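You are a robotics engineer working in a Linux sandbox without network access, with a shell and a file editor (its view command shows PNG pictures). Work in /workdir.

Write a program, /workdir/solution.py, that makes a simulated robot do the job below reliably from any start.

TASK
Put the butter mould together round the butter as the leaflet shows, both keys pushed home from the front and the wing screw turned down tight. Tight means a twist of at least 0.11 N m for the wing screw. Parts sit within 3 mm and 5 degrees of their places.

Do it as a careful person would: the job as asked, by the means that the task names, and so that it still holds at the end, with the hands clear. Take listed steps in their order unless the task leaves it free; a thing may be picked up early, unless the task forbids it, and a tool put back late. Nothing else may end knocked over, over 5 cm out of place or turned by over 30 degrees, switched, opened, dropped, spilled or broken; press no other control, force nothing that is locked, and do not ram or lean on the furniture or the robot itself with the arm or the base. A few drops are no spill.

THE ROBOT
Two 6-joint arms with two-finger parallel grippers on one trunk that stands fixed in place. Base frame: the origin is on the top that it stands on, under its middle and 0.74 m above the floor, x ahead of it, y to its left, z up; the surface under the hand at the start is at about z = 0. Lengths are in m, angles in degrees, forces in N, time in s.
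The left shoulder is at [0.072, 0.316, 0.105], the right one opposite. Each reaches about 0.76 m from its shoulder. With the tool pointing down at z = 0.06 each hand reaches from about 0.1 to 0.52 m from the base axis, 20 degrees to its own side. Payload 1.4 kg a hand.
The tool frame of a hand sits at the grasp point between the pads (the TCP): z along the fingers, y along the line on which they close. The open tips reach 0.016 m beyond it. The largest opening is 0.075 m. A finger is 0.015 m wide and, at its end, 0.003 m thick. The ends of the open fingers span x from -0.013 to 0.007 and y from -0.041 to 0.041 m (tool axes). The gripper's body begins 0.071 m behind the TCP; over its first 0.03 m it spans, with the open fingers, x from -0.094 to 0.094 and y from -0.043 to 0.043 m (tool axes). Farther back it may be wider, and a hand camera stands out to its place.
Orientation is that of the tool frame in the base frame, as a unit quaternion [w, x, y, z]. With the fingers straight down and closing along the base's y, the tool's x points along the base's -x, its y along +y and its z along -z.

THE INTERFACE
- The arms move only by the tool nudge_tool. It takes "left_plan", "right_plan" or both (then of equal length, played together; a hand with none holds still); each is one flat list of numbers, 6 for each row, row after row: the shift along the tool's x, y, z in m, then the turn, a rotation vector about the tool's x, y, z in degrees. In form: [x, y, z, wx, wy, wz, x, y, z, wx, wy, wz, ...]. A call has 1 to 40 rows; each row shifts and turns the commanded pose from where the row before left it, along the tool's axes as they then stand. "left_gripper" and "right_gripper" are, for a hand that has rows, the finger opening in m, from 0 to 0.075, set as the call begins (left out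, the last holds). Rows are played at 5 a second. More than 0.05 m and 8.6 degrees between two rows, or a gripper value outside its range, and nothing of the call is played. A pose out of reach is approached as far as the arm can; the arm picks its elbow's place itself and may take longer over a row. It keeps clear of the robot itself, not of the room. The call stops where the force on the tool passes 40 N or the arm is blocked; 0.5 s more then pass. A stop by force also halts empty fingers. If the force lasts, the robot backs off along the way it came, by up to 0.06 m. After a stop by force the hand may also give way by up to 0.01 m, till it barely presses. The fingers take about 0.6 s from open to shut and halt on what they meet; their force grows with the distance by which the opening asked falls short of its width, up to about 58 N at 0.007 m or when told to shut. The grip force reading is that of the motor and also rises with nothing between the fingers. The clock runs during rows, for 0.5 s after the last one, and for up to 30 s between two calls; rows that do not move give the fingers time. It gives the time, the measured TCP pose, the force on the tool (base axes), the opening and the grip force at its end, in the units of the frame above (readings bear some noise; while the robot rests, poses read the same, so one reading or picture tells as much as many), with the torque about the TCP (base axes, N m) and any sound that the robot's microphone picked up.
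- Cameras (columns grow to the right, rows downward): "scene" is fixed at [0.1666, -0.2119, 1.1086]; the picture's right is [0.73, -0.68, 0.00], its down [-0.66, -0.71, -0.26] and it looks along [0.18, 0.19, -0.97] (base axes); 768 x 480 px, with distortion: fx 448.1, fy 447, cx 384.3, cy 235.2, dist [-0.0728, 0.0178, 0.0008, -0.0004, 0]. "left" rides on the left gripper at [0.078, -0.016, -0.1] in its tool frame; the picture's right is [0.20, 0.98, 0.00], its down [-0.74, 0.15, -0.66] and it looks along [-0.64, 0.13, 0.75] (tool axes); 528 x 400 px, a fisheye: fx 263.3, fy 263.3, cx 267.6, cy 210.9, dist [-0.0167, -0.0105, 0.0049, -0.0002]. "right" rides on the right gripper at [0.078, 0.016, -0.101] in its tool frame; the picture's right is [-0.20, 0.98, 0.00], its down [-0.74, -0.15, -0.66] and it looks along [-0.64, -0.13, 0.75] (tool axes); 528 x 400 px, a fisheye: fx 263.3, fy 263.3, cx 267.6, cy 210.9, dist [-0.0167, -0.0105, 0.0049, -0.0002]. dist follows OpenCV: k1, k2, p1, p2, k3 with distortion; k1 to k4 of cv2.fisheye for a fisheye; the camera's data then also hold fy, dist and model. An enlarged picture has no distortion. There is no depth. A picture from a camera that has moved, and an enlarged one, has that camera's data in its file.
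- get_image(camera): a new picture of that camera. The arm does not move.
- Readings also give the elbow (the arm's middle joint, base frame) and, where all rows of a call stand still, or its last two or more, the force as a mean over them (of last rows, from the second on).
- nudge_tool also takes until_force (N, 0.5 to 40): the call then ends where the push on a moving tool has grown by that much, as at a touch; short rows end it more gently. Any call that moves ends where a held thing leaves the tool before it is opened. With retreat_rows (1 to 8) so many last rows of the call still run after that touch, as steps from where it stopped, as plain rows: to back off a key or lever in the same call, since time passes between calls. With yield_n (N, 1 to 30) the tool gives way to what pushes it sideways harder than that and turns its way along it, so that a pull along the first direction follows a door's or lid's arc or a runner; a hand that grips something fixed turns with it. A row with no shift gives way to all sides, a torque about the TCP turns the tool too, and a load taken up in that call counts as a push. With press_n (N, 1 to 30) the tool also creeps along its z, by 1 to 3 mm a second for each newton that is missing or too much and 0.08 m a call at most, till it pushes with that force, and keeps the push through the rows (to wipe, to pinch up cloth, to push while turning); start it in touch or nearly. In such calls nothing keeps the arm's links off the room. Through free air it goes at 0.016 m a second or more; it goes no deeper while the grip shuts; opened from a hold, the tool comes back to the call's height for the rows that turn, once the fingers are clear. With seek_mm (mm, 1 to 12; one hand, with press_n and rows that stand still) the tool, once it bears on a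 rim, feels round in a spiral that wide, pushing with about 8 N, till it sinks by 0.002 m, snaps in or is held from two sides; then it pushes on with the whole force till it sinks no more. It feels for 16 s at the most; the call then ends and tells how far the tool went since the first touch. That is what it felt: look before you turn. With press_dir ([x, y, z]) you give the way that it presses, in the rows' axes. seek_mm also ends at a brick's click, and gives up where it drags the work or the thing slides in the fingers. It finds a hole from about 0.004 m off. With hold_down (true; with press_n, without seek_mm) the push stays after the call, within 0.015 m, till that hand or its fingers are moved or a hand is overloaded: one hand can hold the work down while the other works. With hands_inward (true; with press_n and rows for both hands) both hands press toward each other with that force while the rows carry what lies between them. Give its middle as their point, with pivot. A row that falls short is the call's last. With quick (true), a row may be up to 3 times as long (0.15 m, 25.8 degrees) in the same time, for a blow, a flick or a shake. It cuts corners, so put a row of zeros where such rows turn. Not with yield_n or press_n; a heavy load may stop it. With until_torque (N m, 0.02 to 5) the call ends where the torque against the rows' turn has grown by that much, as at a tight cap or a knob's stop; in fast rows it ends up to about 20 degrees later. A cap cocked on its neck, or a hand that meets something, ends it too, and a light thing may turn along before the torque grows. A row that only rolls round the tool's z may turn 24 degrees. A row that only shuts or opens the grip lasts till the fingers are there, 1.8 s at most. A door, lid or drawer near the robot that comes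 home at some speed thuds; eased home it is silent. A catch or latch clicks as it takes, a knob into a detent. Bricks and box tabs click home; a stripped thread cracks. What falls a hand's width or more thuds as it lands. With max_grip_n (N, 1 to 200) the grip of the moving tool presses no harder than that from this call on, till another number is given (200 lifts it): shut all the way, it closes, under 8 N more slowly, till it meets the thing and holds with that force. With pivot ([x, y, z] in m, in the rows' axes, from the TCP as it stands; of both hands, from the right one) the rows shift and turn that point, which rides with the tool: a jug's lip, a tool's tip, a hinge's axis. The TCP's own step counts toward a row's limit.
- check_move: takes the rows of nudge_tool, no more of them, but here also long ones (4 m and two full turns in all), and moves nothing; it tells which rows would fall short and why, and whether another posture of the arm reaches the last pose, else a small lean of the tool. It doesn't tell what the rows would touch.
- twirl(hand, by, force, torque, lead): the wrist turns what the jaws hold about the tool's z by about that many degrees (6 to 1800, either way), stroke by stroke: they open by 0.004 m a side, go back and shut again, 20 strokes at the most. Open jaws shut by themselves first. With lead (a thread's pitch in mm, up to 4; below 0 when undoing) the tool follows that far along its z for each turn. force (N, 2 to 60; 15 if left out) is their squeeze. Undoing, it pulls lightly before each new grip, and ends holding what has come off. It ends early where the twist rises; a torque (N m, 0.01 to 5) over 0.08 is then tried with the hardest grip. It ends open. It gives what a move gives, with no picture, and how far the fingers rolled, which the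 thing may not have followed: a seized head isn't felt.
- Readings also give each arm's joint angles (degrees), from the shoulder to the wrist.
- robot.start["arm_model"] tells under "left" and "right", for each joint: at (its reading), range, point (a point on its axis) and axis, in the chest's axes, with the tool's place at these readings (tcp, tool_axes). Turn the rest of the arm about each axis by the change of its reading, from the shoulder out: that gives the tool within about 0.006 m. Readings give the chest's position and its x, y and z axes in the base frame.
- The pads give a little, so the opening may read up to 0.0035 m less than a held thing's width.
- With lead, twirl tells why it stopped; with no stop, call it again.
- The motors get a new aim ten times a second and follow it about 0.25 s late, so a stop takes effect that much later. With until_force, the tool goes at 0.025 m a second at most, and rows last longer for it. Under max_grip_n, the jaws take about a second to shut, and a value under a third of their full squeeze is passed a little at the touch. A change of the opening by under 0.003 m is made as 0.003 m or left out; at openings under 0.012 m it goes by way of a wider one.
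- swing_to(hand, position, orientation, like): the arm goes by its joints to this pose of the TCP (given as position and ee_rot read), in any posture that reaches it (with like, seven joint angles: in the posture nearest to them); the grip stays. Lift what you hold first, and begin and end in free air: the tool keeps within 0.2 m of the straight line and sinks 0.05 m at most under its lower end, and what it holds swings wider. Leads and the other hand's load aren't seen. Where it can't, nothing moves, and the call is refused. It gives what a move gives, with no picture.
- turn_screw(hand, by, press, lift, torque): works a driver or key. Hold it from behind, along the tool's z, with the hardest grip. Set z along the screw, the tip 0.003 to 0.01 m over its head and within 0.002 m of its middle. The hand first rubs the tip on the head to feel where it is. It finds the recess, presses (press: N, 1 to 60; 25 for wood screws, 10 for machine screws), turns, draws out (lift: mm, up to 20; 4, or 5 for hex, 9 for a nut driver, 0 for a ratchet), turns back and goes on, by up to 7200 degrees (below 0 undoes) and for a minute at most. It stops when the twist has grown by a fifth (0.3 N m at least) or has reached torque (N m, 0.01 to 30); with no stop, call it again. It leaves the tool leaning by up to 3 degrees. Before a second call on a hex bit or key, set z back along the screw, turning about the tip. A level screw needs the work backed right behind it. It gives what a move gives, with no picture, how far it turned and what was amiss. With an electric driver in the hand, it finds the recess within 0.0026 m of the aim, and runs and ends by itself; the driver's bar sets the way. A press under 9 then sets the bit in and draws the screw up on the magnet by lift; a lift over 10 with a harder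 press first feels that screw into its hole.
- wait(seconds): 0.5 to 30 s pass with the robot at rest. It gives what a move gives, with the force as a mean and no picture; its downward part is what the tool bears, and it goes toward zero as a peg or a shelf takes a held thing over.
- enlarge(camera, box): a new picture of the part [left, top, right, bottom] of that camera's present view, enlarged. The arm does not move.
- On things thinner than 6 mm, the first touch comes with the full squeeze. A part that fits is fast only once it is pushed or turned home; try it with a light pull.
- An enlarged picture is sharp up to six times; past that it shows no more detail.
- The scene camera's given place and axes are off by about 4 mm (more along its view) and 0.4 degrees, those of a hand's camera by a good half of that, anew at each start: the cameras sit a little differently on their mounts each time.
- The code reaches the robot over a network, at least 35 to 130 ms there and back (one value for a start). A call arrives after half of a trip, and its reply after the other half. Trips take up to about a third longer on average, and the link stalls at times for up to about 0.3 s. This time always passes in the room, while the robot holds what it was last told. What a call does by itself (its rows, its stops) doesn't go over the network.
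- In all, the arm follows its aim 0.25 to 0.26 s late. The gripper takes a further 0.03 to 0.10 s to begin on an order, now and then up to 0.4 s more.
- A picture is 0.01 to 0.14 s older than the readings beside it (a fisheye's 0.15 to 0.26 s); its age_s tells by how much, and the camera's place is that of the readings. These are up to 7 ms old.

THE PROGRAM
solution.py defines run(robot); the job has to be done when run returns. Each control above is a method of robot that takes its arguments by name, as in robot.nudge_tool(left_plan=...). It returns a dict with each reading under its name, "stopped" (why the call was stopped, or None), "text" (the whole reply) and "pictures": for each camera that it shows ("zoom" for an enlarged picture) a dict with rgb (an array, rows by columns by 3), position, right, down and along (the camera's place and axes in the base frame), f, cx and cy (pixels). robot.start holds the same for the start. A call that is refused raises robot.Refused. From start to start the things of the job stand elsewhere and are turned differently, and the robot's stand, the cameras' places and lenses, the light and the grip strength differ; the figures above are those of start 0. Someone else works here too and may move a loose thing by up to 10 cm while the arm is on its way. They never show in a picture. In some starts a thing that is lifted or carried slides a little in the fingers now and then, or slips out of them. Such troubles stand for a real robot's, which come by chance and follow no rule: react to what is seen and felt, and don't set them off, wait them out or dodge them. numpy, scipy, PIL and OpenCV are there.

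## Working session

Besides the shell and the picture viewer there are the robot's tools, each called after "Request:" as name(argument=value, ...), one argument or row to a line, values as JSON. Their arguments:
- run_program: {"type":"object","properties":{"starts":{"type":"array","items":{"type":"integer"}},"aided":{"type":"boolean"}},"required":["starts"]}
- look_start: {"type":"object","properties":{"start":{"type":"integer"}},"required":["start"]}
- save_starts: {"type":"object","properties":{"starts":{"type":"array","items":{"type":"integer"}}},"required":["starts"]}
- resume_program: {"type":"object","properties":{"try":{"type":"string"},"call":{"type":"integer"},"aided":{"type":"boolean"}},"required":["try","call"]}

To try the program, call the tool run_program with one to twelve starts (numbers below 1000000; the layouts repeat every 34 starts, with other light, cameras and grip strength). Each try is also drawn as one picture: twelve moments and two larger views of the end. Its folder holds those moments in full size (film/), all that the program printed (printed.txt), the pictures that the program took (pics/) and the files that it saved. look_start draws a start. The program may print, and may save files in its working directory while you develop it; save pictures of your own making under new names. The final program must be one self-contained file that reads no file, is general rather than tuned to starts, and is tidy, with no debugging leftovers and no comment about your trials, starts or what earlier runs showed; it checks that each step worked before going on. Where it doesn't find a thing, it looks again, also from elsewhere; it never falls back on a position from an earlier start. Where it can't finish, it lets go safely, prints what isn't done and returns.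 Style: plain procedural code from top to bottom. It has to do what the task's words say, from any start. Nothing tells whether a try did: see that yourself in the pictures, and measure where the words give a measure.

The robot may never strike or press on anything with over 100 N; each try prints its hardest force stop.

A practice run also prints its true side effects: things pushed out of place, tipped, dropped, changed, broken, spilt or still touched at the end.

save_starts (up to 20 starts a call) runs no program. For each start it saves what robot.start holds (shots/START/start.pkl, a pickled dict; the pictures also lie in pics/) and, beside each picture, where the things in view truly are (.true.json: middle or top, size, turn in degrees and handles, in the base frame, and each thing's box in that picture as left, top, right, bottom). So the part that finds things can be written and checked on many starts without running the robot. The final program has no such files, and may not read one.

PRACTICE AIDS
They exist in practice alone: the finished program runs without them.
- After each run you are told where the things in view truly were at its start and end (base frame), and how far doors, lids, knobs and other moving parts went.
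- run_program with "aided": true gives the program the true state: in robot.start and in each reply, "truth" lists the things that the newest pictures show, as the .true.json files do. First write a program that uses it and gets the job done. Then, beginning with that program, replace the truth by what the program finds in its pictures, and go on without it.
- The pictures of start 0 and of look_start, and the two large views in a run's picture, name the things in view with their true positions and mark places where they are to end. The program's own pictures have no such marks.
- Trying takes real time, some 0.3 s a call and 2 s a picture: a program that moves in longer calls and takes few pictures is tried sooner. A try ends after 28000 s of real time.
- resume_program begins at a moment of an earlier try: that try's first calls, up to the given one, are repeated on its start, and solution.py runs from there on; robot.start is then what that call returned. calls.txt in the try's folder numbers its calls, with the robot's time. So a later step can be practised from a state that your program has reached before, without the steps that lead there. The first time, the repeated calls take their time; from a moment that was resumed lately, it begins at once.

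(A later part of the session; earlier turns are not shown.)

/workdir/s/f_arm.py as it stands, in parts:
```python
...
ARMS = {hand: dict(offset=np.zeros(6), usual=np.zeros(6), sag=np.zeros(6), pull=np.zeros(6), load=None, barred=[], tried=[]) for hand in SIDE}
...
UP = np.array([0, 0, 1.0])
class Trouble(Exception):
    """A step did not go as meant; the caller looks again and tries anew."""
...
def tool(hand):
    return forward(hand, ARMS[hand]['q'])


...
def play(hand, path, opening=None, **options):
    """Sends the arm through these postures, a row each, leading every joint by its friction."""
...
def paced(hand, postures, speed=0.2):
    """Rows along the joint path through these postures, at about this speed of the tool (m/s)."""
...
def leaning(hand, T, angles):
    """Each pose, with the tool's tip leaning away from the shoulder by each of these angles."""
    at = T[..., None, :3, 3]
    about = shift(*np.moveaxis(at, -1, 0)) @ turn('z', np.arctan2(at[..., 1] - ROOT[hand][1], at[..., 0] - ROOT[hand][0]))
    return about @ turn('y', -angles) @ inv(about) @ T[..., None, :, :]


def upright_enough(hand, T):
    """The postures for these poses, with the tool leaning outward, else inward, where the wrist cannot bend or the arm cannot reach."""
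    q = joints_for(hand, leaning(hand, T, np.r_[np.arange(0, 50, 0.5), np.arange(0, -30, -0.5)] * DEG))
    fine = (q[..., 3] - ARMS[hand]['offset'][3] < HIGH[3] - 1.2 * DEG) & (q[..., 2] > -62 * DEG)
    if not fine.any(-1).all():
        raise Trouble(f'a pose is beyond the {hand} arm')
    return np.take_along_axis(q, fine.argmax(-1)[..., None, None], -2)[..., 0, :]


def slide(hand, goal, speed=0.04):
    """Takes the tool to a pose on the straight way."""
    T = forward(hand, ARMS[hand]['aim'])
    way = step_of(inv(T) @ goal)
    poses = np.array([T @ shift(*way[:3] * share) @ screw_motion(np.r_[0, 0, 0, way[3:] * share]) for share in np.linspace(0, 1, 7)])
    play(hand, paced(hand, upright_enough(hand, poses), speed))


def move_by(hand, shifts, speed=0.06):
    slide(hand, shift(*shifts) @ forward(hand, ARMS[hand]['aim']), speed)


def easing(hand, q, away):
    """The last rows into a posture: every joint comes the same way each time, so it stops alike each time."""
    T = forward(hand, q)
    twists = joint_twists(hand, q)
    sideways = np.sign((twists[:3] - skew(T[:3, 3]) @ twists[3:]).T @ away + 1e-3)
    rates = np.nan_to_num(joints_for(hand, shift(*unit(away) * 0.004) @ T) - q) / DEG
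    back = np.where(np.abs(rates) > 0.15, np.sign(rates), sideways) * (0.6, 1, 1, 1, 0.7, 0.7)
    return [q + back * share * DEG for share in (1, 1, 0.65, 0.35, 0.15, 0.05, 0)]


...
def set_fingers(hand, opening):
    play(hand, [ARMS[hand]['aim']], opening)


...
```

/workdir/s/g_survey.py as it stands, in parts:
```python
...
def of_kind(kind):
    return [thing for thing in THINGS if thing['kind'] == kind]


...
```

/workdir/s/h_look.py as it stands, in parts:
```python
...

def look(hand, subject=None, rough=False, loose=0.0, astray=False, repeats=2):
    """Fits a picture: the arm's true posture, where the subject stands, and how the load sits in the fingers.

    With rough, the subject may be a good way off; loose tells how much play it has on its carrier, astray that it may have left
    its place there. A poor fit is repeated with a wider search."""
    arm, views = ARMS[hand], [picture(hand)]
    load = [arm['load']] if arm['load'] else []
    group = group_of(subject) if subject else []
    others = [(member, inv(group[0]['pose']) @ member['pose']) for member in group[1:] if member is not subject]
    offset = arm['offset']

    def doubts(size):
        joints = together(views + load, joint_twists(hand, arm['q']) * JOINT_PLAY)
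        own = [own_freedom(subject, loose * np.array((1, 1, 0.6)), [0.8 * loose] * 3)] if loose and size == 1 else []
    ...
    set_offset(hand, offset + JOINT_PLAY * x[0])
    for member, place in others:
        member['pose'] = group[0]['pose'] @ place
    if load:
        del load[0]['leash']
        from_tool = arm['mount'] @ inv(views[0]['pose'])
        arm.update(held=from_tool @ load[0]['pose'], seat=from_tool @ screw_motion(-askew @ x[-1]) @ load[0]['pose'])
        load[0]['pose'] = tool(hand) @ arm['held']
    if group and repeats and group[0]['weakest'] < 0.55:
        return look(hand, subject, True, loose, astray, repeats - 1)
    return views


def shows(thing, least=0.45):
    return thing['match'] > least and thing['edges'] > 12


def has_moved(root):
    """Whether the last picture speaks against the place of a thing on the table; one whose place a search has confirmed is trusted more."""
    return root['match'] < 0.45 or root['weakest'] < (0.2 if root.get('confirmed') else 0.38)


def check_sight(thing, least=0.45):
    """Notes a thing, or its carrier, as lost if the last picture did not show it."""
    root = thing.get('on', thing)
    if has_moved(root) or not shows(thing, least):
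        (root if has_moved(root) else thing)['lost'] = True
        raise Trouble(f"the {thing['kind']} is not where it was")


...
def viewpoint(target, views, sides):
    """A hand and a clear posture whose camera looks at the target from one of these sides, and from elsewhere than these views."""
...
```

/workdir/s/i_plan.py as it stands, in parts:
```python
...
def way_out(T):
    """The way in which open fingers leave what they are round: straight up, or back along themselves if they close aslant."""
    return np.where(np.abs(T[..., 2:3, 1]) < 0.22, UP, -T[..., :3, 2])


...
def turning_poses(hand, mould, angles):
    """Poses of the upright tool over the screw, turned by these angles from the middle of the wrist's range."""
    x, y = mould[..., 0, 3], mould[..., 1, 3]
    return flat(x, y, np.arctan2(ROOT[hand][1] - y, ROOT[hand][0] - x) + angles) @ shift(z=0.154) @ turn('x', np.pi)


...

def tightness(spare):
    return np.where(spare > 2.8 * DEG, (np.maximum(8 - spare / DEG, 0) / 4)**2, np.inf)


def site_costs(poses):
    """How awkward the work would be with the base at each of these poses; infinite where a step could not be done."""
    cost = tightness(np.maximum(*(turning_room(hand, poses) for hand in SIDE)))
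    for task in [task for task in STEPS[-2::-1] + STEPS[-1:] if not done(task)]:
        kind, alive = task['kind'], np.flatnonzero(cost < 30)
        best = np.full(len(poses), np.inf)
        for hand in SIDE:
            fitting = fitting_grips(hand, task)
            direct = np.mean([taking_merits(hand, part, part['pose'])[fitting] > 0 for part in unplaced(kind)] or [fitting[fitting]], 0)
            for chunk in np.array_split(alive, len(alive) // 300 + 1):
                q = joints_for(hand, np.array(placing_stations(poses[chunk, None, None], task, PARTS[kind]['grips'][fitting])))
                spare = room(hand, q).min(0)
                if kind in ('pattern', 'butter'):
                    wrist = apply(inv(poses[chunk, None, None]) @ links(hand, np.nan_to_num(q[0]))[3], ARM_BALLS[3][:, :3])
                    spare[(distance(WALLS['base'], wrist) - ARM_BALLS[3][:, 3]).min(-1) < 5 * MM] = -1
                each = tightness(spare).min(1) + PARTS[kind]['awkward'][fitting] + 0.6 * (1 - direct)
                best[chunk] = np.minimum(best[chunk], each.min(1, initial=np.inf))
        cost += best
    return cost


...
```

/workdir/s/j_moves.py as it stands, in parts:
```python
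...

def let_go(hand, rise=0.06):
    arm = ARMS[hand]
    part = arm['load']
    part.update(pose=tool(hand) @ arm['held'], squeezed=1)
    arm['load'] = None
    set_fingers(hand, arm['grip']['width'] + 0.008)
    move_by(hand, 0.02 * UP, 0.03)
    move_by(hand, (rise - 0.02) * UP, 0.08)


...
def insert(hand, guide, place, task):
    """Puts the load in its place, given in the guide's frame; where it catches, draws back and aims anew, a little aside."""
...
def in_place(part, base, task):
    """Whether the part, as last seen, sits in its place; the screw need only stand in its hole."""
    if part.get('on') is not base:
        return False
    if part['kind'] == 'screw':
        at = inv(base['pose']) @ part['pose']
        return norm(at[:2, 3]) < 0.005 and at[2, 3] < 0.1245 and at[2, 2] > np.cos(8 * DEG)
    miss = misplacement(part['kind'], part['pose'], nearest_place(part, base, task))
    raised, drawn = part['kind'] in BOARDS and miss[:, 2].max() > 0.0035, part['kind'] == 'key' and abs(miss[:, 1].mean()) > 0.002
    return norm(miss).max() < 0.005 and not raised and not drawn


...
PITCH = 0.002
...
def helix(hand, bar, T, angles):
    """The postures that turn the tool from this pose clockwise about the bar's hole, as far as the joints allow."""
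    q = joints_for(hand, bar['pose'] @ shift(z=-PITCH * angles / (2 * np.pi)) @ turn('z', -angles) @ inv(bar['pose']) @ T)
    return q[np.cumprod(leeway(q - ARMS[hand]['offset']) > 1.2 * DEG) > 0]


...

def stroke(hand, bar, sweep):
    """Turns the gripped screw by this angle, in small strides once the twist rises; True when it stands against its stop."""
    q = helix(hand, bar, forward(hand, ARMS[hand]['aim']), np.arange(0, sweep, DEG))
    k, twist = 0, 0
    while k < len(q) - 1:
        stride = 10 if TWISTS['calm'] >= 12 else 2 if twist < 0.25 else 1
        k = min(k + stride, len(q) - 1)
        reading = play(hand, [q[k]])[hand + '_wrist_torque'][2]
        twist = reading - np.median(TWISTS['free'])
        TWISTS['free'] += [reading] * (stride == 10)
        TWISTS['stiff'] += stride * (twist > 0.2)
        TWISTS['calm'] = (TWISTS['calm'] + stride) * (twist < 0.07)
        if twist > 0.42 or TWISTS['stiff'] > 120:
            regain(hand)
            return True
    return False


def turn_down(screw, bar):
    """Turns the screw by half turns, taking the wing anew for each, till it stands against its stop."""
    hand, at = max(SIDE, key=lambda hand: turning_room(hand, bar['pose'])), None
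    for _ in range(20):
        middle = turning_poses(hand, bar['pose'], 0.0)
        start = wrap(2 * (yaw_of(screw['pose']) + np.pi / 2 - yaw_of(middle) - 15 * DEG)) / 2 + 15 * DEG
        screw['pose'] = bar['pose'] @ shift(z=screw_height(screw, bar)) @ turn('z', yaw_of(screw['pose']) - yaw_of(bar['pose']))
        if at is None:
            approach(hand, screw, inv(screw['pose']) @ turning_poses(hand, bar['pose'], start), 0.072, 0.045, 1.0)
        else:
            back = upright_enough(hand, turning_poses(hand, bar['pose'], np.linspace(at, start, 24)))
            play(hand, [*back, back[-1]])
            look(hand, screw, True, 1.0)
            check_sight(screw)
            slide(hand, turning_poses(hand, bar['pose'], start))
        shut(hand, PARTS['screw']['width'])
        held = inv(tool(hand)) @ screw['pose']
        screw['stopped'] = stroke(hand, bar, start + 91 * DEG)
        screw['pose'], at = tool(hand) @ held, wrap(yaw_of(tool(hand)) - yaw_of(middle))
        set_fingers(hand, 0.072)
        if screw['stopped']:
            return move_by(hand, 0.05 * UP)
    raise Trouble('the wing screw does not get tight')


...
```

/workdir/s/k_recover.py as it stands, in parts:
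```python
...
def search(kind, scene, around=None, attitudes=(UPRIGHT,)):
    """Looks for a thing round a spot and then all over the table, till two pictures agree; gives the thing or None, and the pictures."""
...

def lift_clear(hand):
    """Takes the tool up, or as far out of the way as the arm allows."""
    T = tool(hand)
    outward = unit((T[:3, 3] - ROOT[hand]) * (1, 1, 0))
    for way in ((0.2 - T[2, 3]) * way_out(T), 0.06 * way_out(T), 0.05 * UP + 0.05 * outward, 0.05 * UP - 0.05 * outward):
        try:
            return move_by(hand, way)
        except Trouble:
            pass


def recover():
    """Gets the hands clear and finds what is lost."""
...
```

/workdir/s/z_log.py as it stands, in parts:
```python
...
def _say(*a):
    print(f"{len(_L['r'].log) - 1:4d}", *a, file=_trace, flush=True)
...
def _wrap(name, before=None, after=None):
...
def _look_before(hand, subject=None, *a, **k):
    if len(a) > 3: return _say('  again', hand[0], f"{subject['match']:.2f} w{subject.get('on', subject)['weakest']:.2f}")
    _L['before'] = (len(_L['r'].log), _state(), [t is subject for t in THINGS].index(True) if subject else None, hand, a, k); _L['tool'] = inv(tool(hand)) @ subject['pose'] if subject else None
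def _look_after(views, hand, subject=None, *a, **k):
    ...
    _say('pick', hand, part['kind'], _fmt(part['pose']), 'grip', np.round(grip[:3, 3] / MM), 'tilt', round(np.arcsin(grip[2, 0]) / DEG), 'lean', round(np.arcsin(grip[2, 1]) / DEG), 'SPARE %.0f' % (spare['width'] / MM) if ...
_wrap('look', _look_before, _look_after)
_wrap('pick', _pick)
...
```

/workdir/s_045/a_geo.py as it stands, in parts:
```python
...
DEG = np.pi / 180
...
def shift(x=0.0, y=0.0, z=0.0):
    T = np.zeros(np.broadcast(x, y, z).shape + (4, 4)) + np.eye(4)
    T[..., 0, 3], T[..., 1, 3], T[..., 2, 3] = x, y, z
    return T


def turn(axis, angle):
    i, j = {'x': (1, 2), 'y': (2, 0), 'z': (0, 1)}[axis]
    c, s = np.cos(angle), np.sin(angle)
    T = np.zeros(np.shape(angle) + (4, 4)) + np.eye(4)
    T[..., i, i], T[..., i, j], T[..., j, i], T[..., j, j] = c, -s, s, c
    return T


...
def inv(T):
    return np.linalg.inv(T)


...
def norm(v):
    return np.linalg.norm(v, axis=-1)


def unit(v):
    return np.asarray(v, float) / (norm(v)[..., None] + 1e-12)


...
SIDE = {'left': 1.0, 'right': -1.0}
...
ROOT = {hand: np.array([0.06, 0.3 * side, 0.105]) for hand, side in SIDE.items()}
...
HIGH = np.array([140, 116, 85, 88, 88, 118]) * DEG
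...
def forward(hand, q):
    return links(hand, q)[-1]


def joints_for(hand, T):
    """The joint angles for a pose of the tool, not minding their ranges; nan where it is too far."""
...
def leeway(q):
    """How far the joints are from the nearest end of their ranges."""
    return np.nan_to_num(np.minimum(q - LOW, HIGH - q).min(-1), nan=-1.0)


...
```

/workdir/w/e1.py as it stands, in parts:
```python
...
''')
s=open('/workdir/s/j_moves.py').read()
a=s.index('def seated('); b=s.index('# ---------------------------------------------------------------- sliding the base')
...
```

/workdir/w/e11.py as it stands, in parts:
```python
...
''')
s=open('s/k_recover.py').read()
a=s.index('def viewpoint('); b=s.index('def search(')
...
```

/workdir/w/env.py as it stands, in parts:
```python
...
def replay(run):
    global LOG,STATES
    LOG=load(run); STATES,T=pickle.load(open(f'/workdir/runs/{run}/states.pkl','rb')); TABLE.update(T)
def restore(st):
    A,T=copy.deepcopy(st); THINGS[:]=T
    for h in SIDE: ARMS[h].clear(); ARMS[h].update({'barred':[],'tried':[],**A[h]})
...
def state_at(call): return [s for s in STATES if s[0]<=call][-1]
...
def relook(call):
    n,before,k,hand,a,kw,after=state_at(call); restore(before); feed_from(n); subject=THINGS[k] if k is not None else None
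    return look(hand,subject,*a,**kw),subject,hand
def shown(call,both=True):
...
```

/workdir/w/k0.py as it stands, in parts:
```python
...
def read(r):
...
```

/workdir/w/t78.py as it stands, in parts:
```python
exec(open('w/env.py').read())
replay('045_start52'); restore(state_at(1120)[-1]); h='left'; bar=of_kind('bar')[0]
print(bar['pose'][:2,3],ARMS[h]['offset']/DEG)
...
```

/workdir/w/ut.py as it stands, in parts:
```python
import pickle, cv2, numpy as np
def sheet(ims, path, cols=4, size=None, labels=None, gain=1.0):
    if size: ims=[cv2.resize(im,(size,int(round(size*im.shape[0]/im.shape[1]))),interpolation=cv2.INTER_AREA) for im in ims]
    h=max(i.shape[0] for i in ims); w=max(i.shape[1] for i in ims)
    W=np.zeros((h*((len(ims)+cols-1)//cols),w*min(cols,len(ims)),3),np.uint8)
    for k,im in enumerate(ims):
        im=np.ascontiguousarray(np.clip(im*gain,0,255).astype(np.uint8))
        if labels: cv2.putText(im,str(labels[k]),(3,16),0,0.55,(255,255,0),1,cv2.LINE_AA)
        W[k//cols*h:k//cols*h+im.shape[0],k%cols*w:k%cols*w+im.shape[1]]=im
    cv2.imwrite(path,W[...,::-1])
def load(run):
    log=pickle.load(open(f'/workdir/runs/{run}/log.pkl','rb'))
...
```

```bash
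cd /workdir; python3 - <<'E'
import sys; sys.path.insert(0,'w'); from ed import ed
ed('h_look', '''def look(hand, subject=None, rough=False, loose=0.0, astray=False, repeats=2):
    """Fits a picture: the arm's true posture, where the subject stands, and how the load sits in the fingers.

    With rough, the subject may be a good way off; loose tells how much play it has on its carrier, astray that it may have left
    its place there. A poor fit is repeated with a wider search."""
''', '''def glance(hand, subject=None, rough=False, loose=0.0, astray=False):
    """Fits a picture: the arm's true posture, where the subject stands, and how the load sits in the fingers.

    With rough, the subject may be a good way off; loose tells how much play it has on its carrier, astray that it may have left
    its place there."""
''', '''    if group and repeats and group[0]['weakest'] < 0.55:
        return look(hand, subject, True, loose, astray, repeats - 1)
    return views
''', '''    return views


def look(hand, subject, rough=False, loose=0.0, astray=False):
    """Glances at a thing, after a poor fit anew and with a wider search; one that turns out far from its place counts as moved."""
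    root = subject.get('on', subject)
    place = inv(root['pose']) @ subject['pose']
    expected = inv(tool(hand)) @ subject['pose']
    for repeat in range(3):
        subject['pose'] = root['pose'] @ place
        views = glance(hand, subject, rough or repeat > 0, loose, astray)
        if root['weakest'] > 0.55:
            break
    if norm((inv(tool(hand)) @ root['pose'] @ place - expected)[:3, 3]) > 0.03 and not root.get('confirmed'):
        root['match'] = 0
    if has_moved(root):
        subject['pose'] = root['pose'] @ place
    return views
''')
s=open('s/j_moves.py').read()
import re
s,n=re.subn(r'\blook\((hand|giver|taker)\)', r'glance(\1)', s); print(n)
open('s/j_moves.py','w').write(s)
ed('f_arm', '''    fine = (q[..., 3] - ARMS[hand]['offset'][3] < HIGH[3] - 1.2 * DEG) & (q[..., 2] > -62 * DEG)
''', '''    fine = (np.abs(q[..., 3] - ARMS[hand]['offset'][3]) < HIGH[3] - 1.2 * DEG) & (q[..., 2] > -62 * DEG)
''', '''    play(hand, paced(hand, upright_enough(hand, poses), speed))
''', '''    postures = upright_enough(hand, poses)
    if np.abs(np.diff(postures, axis=0)).max() > 20 * DEG or leeway(postures - ARMS[hand]['offset']).min() < -8 * DEG:
        raise Trouble(f'the {hand} arm cannot go straight there')
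    play(hand, paced(hand, postures, speed))
''', '''def easing(hand, q, away):''', '''def lift_clear(hand, height):
    """Takes the tool this far up, or as far out of the way as the arm allows."""
    T = tool(hand)
    outward = unit((T[:3, 3] - ROOT[hand]) * (1, 1, 0))
    for way in (height * way_out(T), 0.06 * way_out(T), -0.05 * T[:3, 2], 0.05 * UP + 0.05 * outward, 0.05 * UP - 0.05 * outward):
        try:
            return move_by(hand, way, 0.08)
        except Trouble:
            pass


def easing(hand, q, away):''')
ed('k_recover', '''def lift_clear(hand):
    """Takes the tool up, or as far out of the way as the arm allows."""
    T = tool(hand)
    outward = unit((T[:3, 3] - ROOT[hand]) * (1, 1, 0))
    for way in ((0.2 - T[2, 3]) * way_out(T), 0.06 * way_out(T), 0.05 * UP + 0.05 * outward, 0.05 * UP - 0.05 * outward):
        try:
            return move_by(hand, way)
        except Trouble:
            pass


''', '', "            lift_clear(hand)\n", "            lift_clear(hand, 0.2 - tool(hand)[2, 3])\n")
ed('j_moves', '''def let_go(hand, rise=0.06):
    arm = ARMS[hand]
    part = arm['load']
    part.update(pose=tool(hand) @ arm['held'], squeezed=1)
    arm['load'] = None
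    set_fingers(hand, arm['grip']['width'] + 0.008)
    move_by(hand, 0.02 * UP, 0.03)
    move_by(hand, (rise - 0.02) * UP, 0.08)
''', '''def let_go(hand):
    """Opens the fingers and takes them off the part, which counts as lost till they are clear of it."""
    arm = ARMS[hand]
    part = arm['load']
    part.update(pose=tool(hand) @ arm['held'], squeezed=1, lost=True)
    arm['load'] = None
    set_fingers(hand, arm['grip']['width'] + 0.008)
    move_by(hand, 0.02 * UP, 0.03)
    lift_clear(hand, 0.04)
    part['lost'] = False
''', "return norm(at[:2, 3]) < 0.005 and at[2, 3] < 0.1245 and at[2, 2] > np.cos(8 * DEG)", "return norm(at[:2, 3]) < 0.02 and 0.105 < at[2, 3] < 0.1255 and at[2, 2] > np.cos(8 * DEG)",
'''    q = joints_for(hand, bar['pose'] @ shift(z=-PITCH * angles / (2 * np.pi)) @ turn('z', -angles) @ inv(bar['pose']) @ T)
    return q[np.cumprod(leeway(q - ARMS[hand]['offset']) > 1.2 * DEG) > 0]
''', '''    poses = bar['pose'] @ shift(z=-PITCH * angles / (2 * np.pi)) @ turn('z', -angles) @ inv(bar['pose']) @ T
    q = joints_for(hand, leaning(hand, poses, np.arange(0, 8, 0.25) * DEG))
    fine = leeway(q - ARMS[hand]['offset']) > 1.2 * DEG
    return q[np.arange(len(q)), fine.argmax(1)][np.cumprod(fine.any(1)) > 0]
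''', '''def stroke(hand, bar, sweep):
    """Turns the gripped screw by this angle, in small strides once the twist rises; True when it stands against its stop."""
    q = helix(hand, bar, forward(hand, ARMS[hand]['aim']), np.arange(0, sweep, DEG))
''', '''def stroke(hand, bar, start):
    """Turns the gripped screw from this angle of the wrist on, in small strides once the twist rises; True when it stands against its stop."""
    q = helix(hand, bar, turning_poses(hand, bar['pose'], start), np.arange(0, start + 91 * DEG, DEG))
''', "stroke(hand, bar, start + 91 * DEG)", "stroke(hand, bar, start)")
ed('i_plan', '''def tightness(spare):
    return np.where(spare > 2.8 * DEG,''', '''def tightness(spare, least=2.8 * DEG):
    return np.where(spare > least,''', "for hand in SIDE)))\n    for task", "for hand in SIDE)), -2 * DEG)\n    for task")
ed('z_log', """    if len(a) > 3: return _say('  again', hand[0], f"{subject['match']:.2f} w{subject.get('on', subject)['weakest']:.2f}")\n""", "", "    if len(a) > 3: return\n", "", "_wrap('look', _look_before", "_wrap('glance', _look_before")
E
sed -i 's/return look(hand,subject,\*a,\*\*kw)/return glance(hand,subject,*a,**kw)/' w/env.py; grep -n "look(" s/*.py | grep -v "def \|z_log"; ./mk
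```

```text
5
s/h_look.py:184:    return look(go_to_see(middle_of(part), (), sides), part, True, 1.0, True)
s/j_moves.py:34:    view = look(hand, thing, True, loose, 'on' in thing)[0]
s/j_moves.py:40:        view = look(hand, thing, False, loose / 3)[0]
s/j_moves.py:116:        look(hand, root, True)
s/j_moves.py:205:            look(hand, guide)
s/j_moves.py:267:        look(hand, guide, True)
s/j_moves.py:280:        look(hand, guide)
s/j_moves.py:312:    look(hand, part, True, 1.0, True)
s/j_moves.py:430:            look(hand, screw, True, 1.0)
s/j_moves.py:475:    look(hand, base, True)
```

```bash
cd /workdir; python3 - <<'E'
import sys; sys.path.insert(0,'w'); from ed import ed
ed('j_moves', '''def stroke(hand, bar, start):
    """Turns the gripped screw from this angle of the wrist on, in small strides once the twist rises; True when it stands against its stop."""
    q = helix(hand, bar, turning_poses(hand, bar['pose'], start), np.arange(0, start + 91 * DEG, DEG))
''', '''def stroke(hand, bar, sweep):
    """Turns the gripped screw by this angle, in small strides once the twist rises; True when it stands against its stop."""
    q = helix(hand, bar, forward(hand, ARMS[hand]['aim']), np.arange(0, sweep, DEG))
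''', "stroke(hand, bar, start)", "stroke(hand, bar, start + 91 * DEG)",
'''"""The postures that turn the tool from this pose clockwise about the bar's hole, as far as the joints allow."""''', '''"""The postures that turn the tool from this pose clockwise about the bar's hole, leaning a little if need be, as far as the joints allow."""''')
E
./mk; cat > w/t79.py <<'E'
exec(open('w/env.py').read())
replay('045_start52'); restore(state_at(1120)[-1]); h='left'; bar=of_kind('bar')[0]
q=helix(h,bar,turning_poses(h,bar['pose'],90*DEG),np.arange(0,181,1)*DEG); print(len(q)); print(q[::30]/DEG)
for t in ((.075,-.46,0),(.3,0,0),(.2,.45,0)):
    V=[]
    for k in range(3):
        t0=time.time(); hand,q=viewpoint(np.array(t),V,(UP,)); V.append(dict(pose=forward(hand,q)@ARMS[hand]['mount'])); print(t,hand,V[-1]['pose'][:3,3],time.time()-t0)
restore(state_at(925)[-1]); print(upright_enough('left',shift(z=.06)@forward('left',ARMS['left']['aim']))/DEG)
E
python3 w/t79.py
```

```text
181
[[ -0.12   6.73   0.86  82.41  -0.   -81.61]
 [ -1.73  11.43  -4.59  83.16  -0.   -53.22]
 [ -4.75  14.3   -8.16  83.37   0.03 -26.24]
 [ -8.51  15.26  -9.4   83.39  -0.    -0.  ]
 [-12.26  14.29  -8.07  83.29  -0.03  26.24]
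 [-15.29  11.42  -4.41  83.    -0.    53.22]
 [-16.89   6.7    1.12  82.18  -0.    81.61]]
(0.075, -0.46, 0) right [ 0.07 -0.39  0.27] 0.10381484031677246
(0.075, -0.46, 0) right [ 0.01 -0.51  0.32] 0.09805154800415039
(0.075, -0.46, 0) right [ 0.15 -0.53  0.31] 0.1033787727355957
(0.3, 0, 0) left [0.25 0.09 0.33] 0.1068258285522461
(0.3, 0, 0) right [ 0.23 -0.13  0.31] 0.1045832633972168
(0.3, 0, 0) right [ 0.29 -0.01  0.32] 0.10167336463928223
(0.2, 0.45, 0) left [0.23 0.39 0.31] 0.09850716590881348
(0.2, 0.45, 0) left [0.09 0.41 0.27] 0.10274267196655273
(0.2, 0.45, 0) left [0.26 0.48 0.35] 0.10272431373596191
[ 38.88  -4.28  34.    83.52  72.27 -59.04]
```

Request:
run_program(
  starts=[73,55,57,74,52,76,78,79,80,81],
)

```text
start 73: the program ran to its end; ended at 1421 s after 1142 calls; force stops 0; side effects: none; picture: runs/053_start73/film.png
truly, at the start (base frame, m): mould base middle [0.406, 0.105, 0.078], turned -103.0 degrees; pattern block middle [0.224, -0.123, 0.006], turned 151.0 degrees; block of butter middle [0.356, -0.157, 0.021], turned 72.0 degrees; pressing block middle [0.482, -0.185, 0.017], turned -122.0 degrees; long side middle [0.314, 0.375, 0.037], turned -76.0 degrees; end board middle [0.237, 0.355, 0.033], turned -76.0 degrees; wooden key middle [0.207, -0.224, 0.009], turned -75.0 degrees; long side middle [0.353, 0.385, 0.037], turned -76.0 degrees; end board middle [0.276, 0.365, 0.033], turned -76.0 degrees; wooden key middle [0.294, -0.278, 0.009], turned 13.0 degrees; bridge bar middle [0.196, 0.12, 0.008], turned -114.0 degrees; wing screw middle [0.572, 0.3, 0.027], turned -91.0 degrees; drying block middle [0.316, 0.375, 0.01], turned -76.0 degrees; butter slab middle [0.34, -0.145, 0.003], turned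 -89.0 degrees; leaflet middle [0.668, -0.204, 0.133], turned -87.0 degrees
truly, at the end (base frame, m): mould base middle [0.231, 0.07, 0.078], turned -172.0 degrees; pressing block middle [0.231, 0.071, 0.093], turned -172.0 degrees; end board middle [0.176, 0.062, 0.06], turned 98.0 degrees; wooden key middle [0.329, 0.086, 0.142], turned -171.0 degrees; long side middle [0.226, 0.102, 0.056], turned -171.0 degrees; end board middle [0.285, 0.079, 0.06], turned 98.0 degrees; wooden key middle [0.131, 0.058, 0.142], turned -172.0 degrees; bridge bar middle [0.23, 0.07, 0.125], turned -172.0 degrees; wing screw middle [0.23, 0.07, 0.138], turned -142.0 degrees; drying block middle [0.316, 0.375, 0.01], turned -76.0 degrees; butter slab middle [0.34, -0.145, 0.003], turned -89.0 degrees
calls 1143 real s 2285 cpu 148 rss 427

start 55: the program ran to its end; ended at 1082 s after 936 calls; force stops 0; side effects: mould butter broken; picture: runs/053_start55/film.png
truly, at the start (base frame, m): mould base middle [0.425, 0.203, 0.078], turned 179.0 degrees; pattern block middle [0.19, 0.315, 0.006], turned -120.0 degrees; block of butter middle [0.405, 0.015, 0.021], turned -90.0 degrees; pressing block middle [0.532, 0.065, 0.017], turned -144.0 degrees; long side middle [0.352, 0.549, 0.037], turned -107.0 degrees; end board middle [0.275, 0.573, 0.033], turned -107.0 degrees; wooden key middle [0.306, 0.046, 0.009], turned 80.0 degrees; long side middle [0.39, 0.537, 0.037], turned -107.0 degrees; end board middle [0.314, 0.561, 0.033], turned -107.0 degrees; wooden key middle [0.336, -0.151, 0.009], turned 103.0 degrees; bridge bar middle [0.561, 0.374, 0.008], turned 178.0 degrees; wing screw middle [0.43, 0.524, 0.032], turned -107.0 degrees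; drying block middle [0.353, 0.548, 0.01], turned -107.0 degrees; butter slab middle [0.405, 0.015, 0.003], turned -90.0 degrees; leaflet middle [0.716, -0.063, 0.133], turned -89.0 degrees
truly, at the end (base frame, m): mould base middle [0.315, 0.193, 0.078], turned 31.0 degrees; pressing block middle [0.315, 0.192, 0.093], turned -149.0 degrees; long side middle [0.298, 0.22, 0.056], turned -149.0 degrees; end board middle [0.361, 0.221, 0.06], turned 121.0 degrees; wooden key middle [0.4, 0.244, 0.142], turned 31.0 degrees; long side middle [0.331, 0.165, 0.056], turned -149.0 degrees; end board middle [0.267, 0.164, 0.06], turned 121.0 degrees; wooden key middle [0.229, 0.141, 0.142], turned 31.0 degrees; bridge bar middle [0.314, 0.193, 0.125], turned -149.0 degrees; wing screw middle [0.314, 0.193, 0.138], turned -119.0 degrees; drying block middle [0.353, 0.548, 0.01], turned -107.0 degrees
calls 937 real s 1867 cpu 78 rss 418

start 57: the program ran to its end; ended at 1224 s after 1026 calls; force stops 0; side effects: none; picture: runs/053_start57/film.png
truly, at the start (base frame, m): mould base middle [0.426, -0.151, 0.078], turned 89.0 degrees; pattern block middle [0.099, -0.449, 0.006], turned -149.0 degrees; block of butter middle [0.333, -0.378, 0.021], turned -88.0 degrees; pressing block middle [0.458, -0.493, 0.017], turned -5.0 degrees; long side middle [0.362, 0.12, 0.037], turned -83.0 degrees; end board middle [0.282, 0.11, 0.033], turned -83.0 degrees; wooden key middle [0.231, -0.484, 0.009], turned -64.0 degrees; long side middle [0.401, 0.125, 0.037], turned -83.0 degrees; end board middle [0.322, 0.115, 0.033], turned -83.0 degrees; wooden key middle [0.29, -0.561, 0.009], turned -64.0 degrees; bridge bar middle [0.218, -0.133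, 0.008], turned -136.0 degrees; wing screw middle [0.443, 0.13, 0.032], turned -83.0 degrees; butter slab middle [0.333, -0.378, 0.003], turned -88.0 degrees; drying block middle [0.363, 0.12, 0.01], turned -83.0 degrees; leaflet middle [0.658, -0.345, 0.133], turned -81.0 degrees
truly, at the end (base frame, m): mould base middle [0.227, -0.106, 0.078], turned 139.0 degrees; long side middle [0.207, -0.131, 0.056], turned -41.0 degrees; end board middle [0.186, -0.07, 0.06], turned 49.0 degrees; wooden key middle [0.154, -0.038, 0.142], turned 141.0 degrees; long side middle [0.249, -0.082, 0.056], turned -41.0 degrees; end board middle [0.27, -0.143, 0.06], turned -131.0 degrees; wooden key middle [0.304, -0.17, 0.142], turned 136.0 degrees; bridge bar middle [0.227, -0.106, 0.125], turned 139.0 degrees; wing screw middle [0.227, -0.106, 0.138], turned -132.0 degrees; butter slab middle [0.333, -0.378, 0.003], turned -88.0 degrees; drying block middle [0.362, 0.12, 0.01], turned -83.0 degrees
calls 1027 real s 2020 cpu 109 rss 417

start 74: the program ran to its end; ended at 1397 s after 1173 calls; force stops 0; side effects: none; picture: runs/053_start74/film.png
truly, at the start (base frame, m): mould base middle [0.425, 0.244, 0.078], turned 92.0 degrees; pattern block middle [0.149, 0.122, 0.006], turned 91.0 degrees; block of butter middle [0.33, 0.02, 0.021], turned -95.0 degrees; pressing block middle [0.429, -0.121, 0.017], turned 167.0 degrees; long side middle [0.388, 0.552, 0.037], turned -69.0 degrees; end board middle [0.313, 0.523, 0.033], turned -69.0 degrees; wooden key middle [0.187, -0.004, 0.009], turned 162.0 degrees; long side middle [0.425, 0.566, 0.037], turned -69.0 degrees; end board middle [0.35, 0.537, 0.033], turned -69.0 degrees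; wooden key middle [0.221, -0.161, 0.009], turned -154.0 degrees; bridge bar middle [0.238, 0.247, 0.008], turned -97.0 degrees; wing screw middle [0.464, 0.58, 0.032], turned -69.0 degrees; drying block middle [0.389, 0.552, 0.01], turned -69.0 degrees; leaflet middle [0.631, -0.056, 0.133], turned -92.0 degrees; butter slab middle [0.33, 0.02, 0.003], turned -95.0 degrees
truly, at the end (base frame, m): mould base middle [0.213, 0.441, 0.078], turned -54.0 degrees; long side middle [0.239, 0.46, 0.056], turned -54.0 degrees; end board middle [0.246, 0.396, 0.06], turned -144.0 degrees; wooden key middle [0.152, 0.52, 0.142], turned -53.0 degrees; long side middle [0.188, 0.422, 0.056], turned -54.0 degrees; end board middle [0.18, 0.485, 0.06], turned -144.0 degrees; wooden key middle [0.271, 0.359, 0.142], turned -57.0 degrees; bridge bar middle [0.213, 0.442, 0.125], turned -54.0 degrees; wing screw middle [0.213, 0.442, 0.138], turned -120.0 degrees; drying block middle [0.415, 0.627, 0.01], turned -91.0 degrees; butter slab middle [0.33, 0.02, 0.003], turned -95.0 degrees
calls 1174 real s 2551 cpu 97 rss 457

start 52: the program ran to its end; ended at 860 s after 750 calls; force stops 0; side effects: none; picture: runs/053_start52/film.png
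truly, at the start (base frame, m): mould base middle [0.497, 0.334, 0.078], turned -2.0 degrees; pattern block middle [0.214, 0.036, 0.006], turned 109.0 degrees; block of butter middle [0.377, 0.047, 0.021], turned -80.0 degrees; pressing block middle [0.405, -0.109, 0.017], turned -173.0 degrees; long side middle [0.292, 0.525, 0.037], turned -87.0 degrees; end board middle [0.212, 0.521, 0.033], turned -87.0 degrees; wooden key middle [0.255, -0.058, 0.009], turned -96.0 degrees; long side middle [0.332, 0.526, 0.037], turned -87.0 degrees; end board middle [0.252, 0.523, 0.033], turned -87.0 degrees; wooden key middle [0.289, -0.211, 0.009], turned 54.0 degrees; bridge bar middle [0.204, 0.261, 0.008], turned 118.0 degrees; wing screw middle [0.405, 0.195, 0.013], turned 47.0 degrees; butter slab middle [0.377, 0.047, 0.003], turned -80.0 degrees; leaflet middle [0.585, -0.083, 0.133], turned -94.0 degrees; drying block middle [0.293, 0.525, 0.01], turned -87.0 degrees
truly, at the end (base frame, m): mould base middle [0.295, 0.261, 0.078], turned 48.0 degrees; pressing block middle [0.295, 0.26, 0.093], turned -132.0 degrees; long side middle [0.271, 0.282, 0.056], turned -133.0 degrees; end board middle [0.332, 0.301, 0.06], turned 138.0 degrees; wooden key middle [0.362, 0.335, 0.142], turned 47.0 degrees; long side middle [0.318, 0.239, 0.056], turned -132.0 degrees; end board middle [0.257, 0.22, 0.06], turned 138.0 degrees; wooden key middle [0.228, 0.188, 0.142], turned 48.0 degrees; bridge bar middle [0.295, 0.261, 0.125], turned -132.0 degrees; wing screw middle [0.52, 0.257, 0.013], turned -29.0 degrees; drying block middle [0.293, 0.525, 0.01], turned -87.0 degrees; butter slab middle [0.377, 0.047, 0.003], turned -80.0 degrees
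Stopped because no clear way for the left arm. Not done: wing screw, tightening the wing screw.
calls 751 real s 1202 cpu 91 rss 425

start 76: the program ran to its end; ended at 1310 s after 1134 calls; force stops 0; side effects: none; picture: runs/053_start76/film.png
truly, at the start (base frame, m): mould base middle [0.42, 0.253, 0.078], turned -99.0 degrees; pattern block middle [0.524, -0.011, 0.006], turned -115.0 degrees; block of butter middle [0.393, -0.004, 0.021], turned -68.0 degrees; pressing block middle [0.623, 0.211, 0.017], turned 6.0 degrees; long side middle [0.391, 0.543, 0.037], turned -120.0 degrees; end board middle [0.322, 0.583, 0.033], turned -120.0 degrees; wooden key middle [0.367, -0.18, 0.009], turned 161.0 degrees; long side middle [0.426, 0.523, 0.037], turned -120.0 degrees; end board middle [0.357, 0.563, 0.033], turned -120.0 degrees; wooden key middle [0.362, -0.25, 0.009], turned -172.0 degrees; bridge bar middle [0.256, 0.266, 0.008], turned -81.0 degrees; wing screw middle [0.463, 0.502, 0.032], turned -120.0 degrees; drying block middle [0.393, 0.542, 0.01], turned -120.0 degrees; butter slab middle [0.393, -0.004, 0.003], turned -68.0 degrees; leaflet middle [0.717, -0.087, 0.133], turned -91.0 degrees
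truly, at the end (base frame, m): mould base middle [0.308, 0.238, 0.078], turned -60.0 degrees; block of butter middle [0.308, 0.238, 0.06], turned -59.0 degrees; pressing block middle [0.308, 0.239, 0.093], turned 121.0 degrees; long side middle [0.335, 0.254, 0.056], turned 120.0 degrees; end board middle [0.336, 0.19, 0.06], turned -149.0 degrees; wooden key middle [0.357, 0.151, 0.142], turned -60.0 degrees; long side middle [0.28, 0.222, 0.056], turned 120.0 degrees; end board middle [0.28, 0.286, 0.06], turned -150.0 degrees; wooden key middle [0.256, 0.323, 0.142], turned -60.0 degrees; bridge bar middle [0.307, 0.238, 0.125], turned 120.0 degrees; wing screw middle [0.307, 0.238, 0.138], turned -90.0 degrees; drying block middle [0.393, 0.542, 0.01], turned -120.0 degrees
calls 1135 real s 2158 cpu 104 rss 428

start 78: the program ran to its end; ended at 1258 s after 1026 calls; force stops 0; side effects: none; picture: runs/053_start78/film.png
truly, at the start (base frame, m): mould base middle [0.239, 0.051, 0.078], turned 71.0 degrees; pattern block middle [0.268, -0.186, 0.006], turned 158.0 degrees; block of butter middle [0.423, -0.122, 0.021], turned -86.0 degrees; pressing block middle [0.41, -0.328, 0.017], turned 92.0 degrees; long side middle [0.371, 0.363, 0.037], turned -109.0 degrees; end board middle [0.296, 0.39, 0.033], turned -109.0 degrees; wooden key middle [0.144, -0.233, 0.009], turned 9.0 degrees; long side middle [0.409, 0.35, 0.037], turned -109.0 degrees; end board middle [0.333, 0.377, 0.033], turned -109.0 degrees; wooden key middle [0.209, -0.361, 0.009], turned 150.0 degrees; bridge bar middle [0.522, 0.051, 0.008], turned 95.0 degrees; wing screw middle [0.393, 0.168, 0.013], turned -19.0 degrees; drying block middle [0.372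, 0.363, 0.01], turned -109.0 degrees; butter slab middle [0.423, -0.122, 0.003], turned -86.0 degrees; leaflet middle [0.703, -0.256, 0.133], turned -93.0 degrees
truly, at the end (base frame, m): mould base middle [0.201, 0.04, 0.078], turned 109.0 degrees; pressing block middle [0.202, 0.04, 0.093], turned 109.0 degrees; long side middle [0.171, 0.029, 0.056], turned 109.0 degrees; end board middle [0.184, 0.092, 0.06], turned 19.0 degrees; wooden key middle [0.235, -0.055, 0.142], turned 109.0 degrees; long side middle [0.231, 0.05, 0.056], turned 109.0 degrees; end board middle [0.219, -0.012, 0.06], turned 19.0 degrees; wooden key middle [0.17, 0.134, 0.142], turned 109.0 degrees; bridge bar middle [0.201, 0.04, 0.125], turned 109.0 degrees; wing screw middle [0.201, 0.04, 0.138], turned -12.0 degrees; drying block middle [0.372, 0.363, 0.01], turned -110.0 degrees; butter slab middle [0.423, -0.122, 0.003], turned -86.0 degrees
calls 1027 real s 2076 cpu 114 rss 435

start 79: the program ran to its end; ended at 1222 s after 1081 calls; force stops 0; side effects: none; picture: runs/053_start79/film.png
truly, at the start (base frame, m): mould base middle [0.37, 0.297, 0.078], turned -94.0 degrees; pattern block middle [0.177, -0.155, 0.006], turned 23.0 degrees; block of butter middle [0.434, 0.01, 0.021], turned -22.0 degrees; pressing block middle [0.52, 0.31, 0.017], turned 167.0 degrees; long side middle [0.311, 0.549, 0.037], turned -90.0 degrees; end board middle [0.231, 0.549, 0.033], turned -90.0 degrees; wooden key middle [0.302, 0.051, 0.009], turned -71.0 degrees; long side middle [0.351, 0.549, 0.037], turned -90.0 degrees; end board middle [0.271, 0.549, 0.033], turned -90.0 degrees; wooden key middle [0.173, -0.019, 0.009], turned 122.0 degrees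; bridge bar middle [0.195, 0.271, 0.008], turned 75.0 degrees; wing screw middle [0.393, 0.549, 0.032], turned -90.0 degrees; drying block middle [0.313, 0.549, 0.01], turned -90.0 degrees; butter slab middle [0.416, 0.034, 0.003], turned -101.0 degrees; leaflet middle [0.629, 0.008, 0.133], turned -98.0 degrees
truly, at the end (base frame, m): mould base middle [0.284, 0.282, 0.078], turned -119.0 degrees; pattern block middle [0.284, 0.282, 0.038], turned -119.0 degrees; pressing block middle [0.284, 0.282, 0.093], turned 61.0 degrees; long side middle [0.312, 0.267, 0.056], turned -119.0 degrees; end board middle [0.257, 0.235, 0.06], turned 151.0 degrees; wooden key middle [0.234, 0.196, 0.142], turned -120.0 degrees; long side middle [0.256, 0.298, 0.056], turned -119.0 degrees; end board middle [0.31, 0.331, 0.06], turned 151.0 degrees; wooden key middle [0.332, 0.37, 0.142], turned -118.0 degrees; bridge bar middle [0.284, 0.283, 0.125], turned -120.0 degrees; wing screw middle [0.284, 0.283, 0.138], turned -89.0 degrees; drying block middle [0.312, 0.549, 0.01], turned -90.0 degrees
calls 1082 real s 2066 cpu 115 rss 426

start 80: the program ran to its end; ended at 1395 s after 1115 calls; force stops 0; side effects: none; picture: runs/053_start80/film.png
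truly, at the start (base frame, m): mould base middle [0.399, 0.036, 0.078], turned 91.0 degrees; pattern block middle [0.434, -0.342, 0.006], turned -40.0 degrees; block of butter middle [0.431, -0.185, 0.021], turned -93.0 degrees; pressing block middle [0.137, -0.192, 0.017], turned 77.0 degrees; long side middle [0.479, 0.364, 0.037], turned -120.0 degrees; end board middle [0.41, 0.405, 0.033], turned -120.0 degrees; wooden key middle [0.299, -0.128, 0.009], turned -70.0 degrees; long side middle [0.513, 0.344, 0.037], turned -120.0 degrees; end board middle [0.444, 0.384, 0.033], turned -120.0 degrees; wooden key middle [0.339, -0.227, 0.009], turned 115.0 degrees; bridge bar middle [0.142, 0.073, 0.008], turned -110.0 degrees; wing screw middle [0.549, 0.323, 0.032], turned -120.0 degrees; butter slab middle [0.431, -0.185, 0.003], turned -93.0 degrees; drying block middle [0.48, 0.364, 0.01], turned -120.0 degrees; leaflet middle [0.639, -0.249, 0.133], turned -94.0 degrees
truly, at the end (base frame, m): mould base middle [0.331, 0.115, 0.078], turned 82.0 degrees; pressing block middle [0.331, 0.115, 0.093], turned -98.0 degrees; long side middle [0.299, 0.119, 0.056], turned 82.0 degrees; end board middle [0.338, 0.17, 0.06], turned 172.0 degrees; wooden key middle [0.347, 0.213, 0.142], turned 82.0 degrees; end board middle [0.323, 0.06, 0.06], turned 173.0 degrees; wooden key middle [0.318, 0.016, 0.142], turned 81.0 degrees; bridge bar middle [0.331, 0.115, 0.125], turned -98.0 degrees; wing screw middle [0.331, 0.115, 0.138], turned -128.0 degrees; drying block middle [0.48, 0.364, 0.01], turned -120.0 degrees; butter slab middle [0.431, -0.185, 0.003], turned -93.0 degrees
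calls 1116 real s 2213 cpu 154 rss 426

start 81: the program ran to its end; ended at 1223 s after 1121 calls; force stops 0; side effects: none; picture: runs/053_start81/film.png
truly, at the start (base frame, m): mould base middle [0.477, 0.284, 0.078], turned -16.0 degrees; pattern block middle [0.395, -0.247, 0.006], turned 14.0 degrees; block of butter middle [0.403, -0.039, 0.021], turned -87.0 degrees; pressing block middle [0.518, -0.003, 0.017], turned 58.0 degrees; long side middle [0.317, 0.517, 0.037], turned -82.0 degrees; end board middle [0.238, 0.505, 0.033], turned -82.0 degrees; wooden key middle [0.283, -0.016, 0.009], turned 145.0 degrees; long side middle [0.357, 0.522, 0.037], turned -82.0 degrees; end board middle [0.278, 0.511, 0.033], turned -82.0 degrees; wooden key middle [0.387, -0.15, 0.009], turned -175.0 degrees; bridge bar middle [0.189, 0.187, 0.008], turned 90.0 degrees; wing screw middle [0.398, 0.528, 0.032], turned -82.0 degrees; drying block middle [0.319, 0.517, 0.01], turned -82.0 degrees; butter slab middle [0.387, -0.017, 0.003], turned -69.0 degrees; leaflet middle [0.708, -0.056, 0.133], turned -93.0 degrees
truly, at the end (base frame, m): mould base middle [0.375, 0.247, 0.078], turned -73.0 degrees; pressing block middle [0.375, 0.246, 0.093], turned 106.0 degrees; long side middle [0.405, 0.255, 0.056], turned 107.0 degrees; end board middle [0.39, 0.194, 0.06], turned -163.0 degrees; wooden key middle [0.401, 0.15, 0.142], turned -74.0 degrees; long side middle [0.344, 0.237, 0.056], turned 107.0 degrees; end board middle [0.359, 0.299, 0.06], turned -163.0 degrees; wooden key middle [0.346, 0.342, 0.142], turned -73.0 degrees; bridge bar middle [0.375, 0.246, 0.125], turned 106.0 degrees; wing screw middle [0.375, 0.246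, 0.138], turned -144.0 degrees; drying block middle [0.318, 0.516, 0.01], turned -82.0 degrees
calls 1122 real s 2105 cpu 91 rss 416
```

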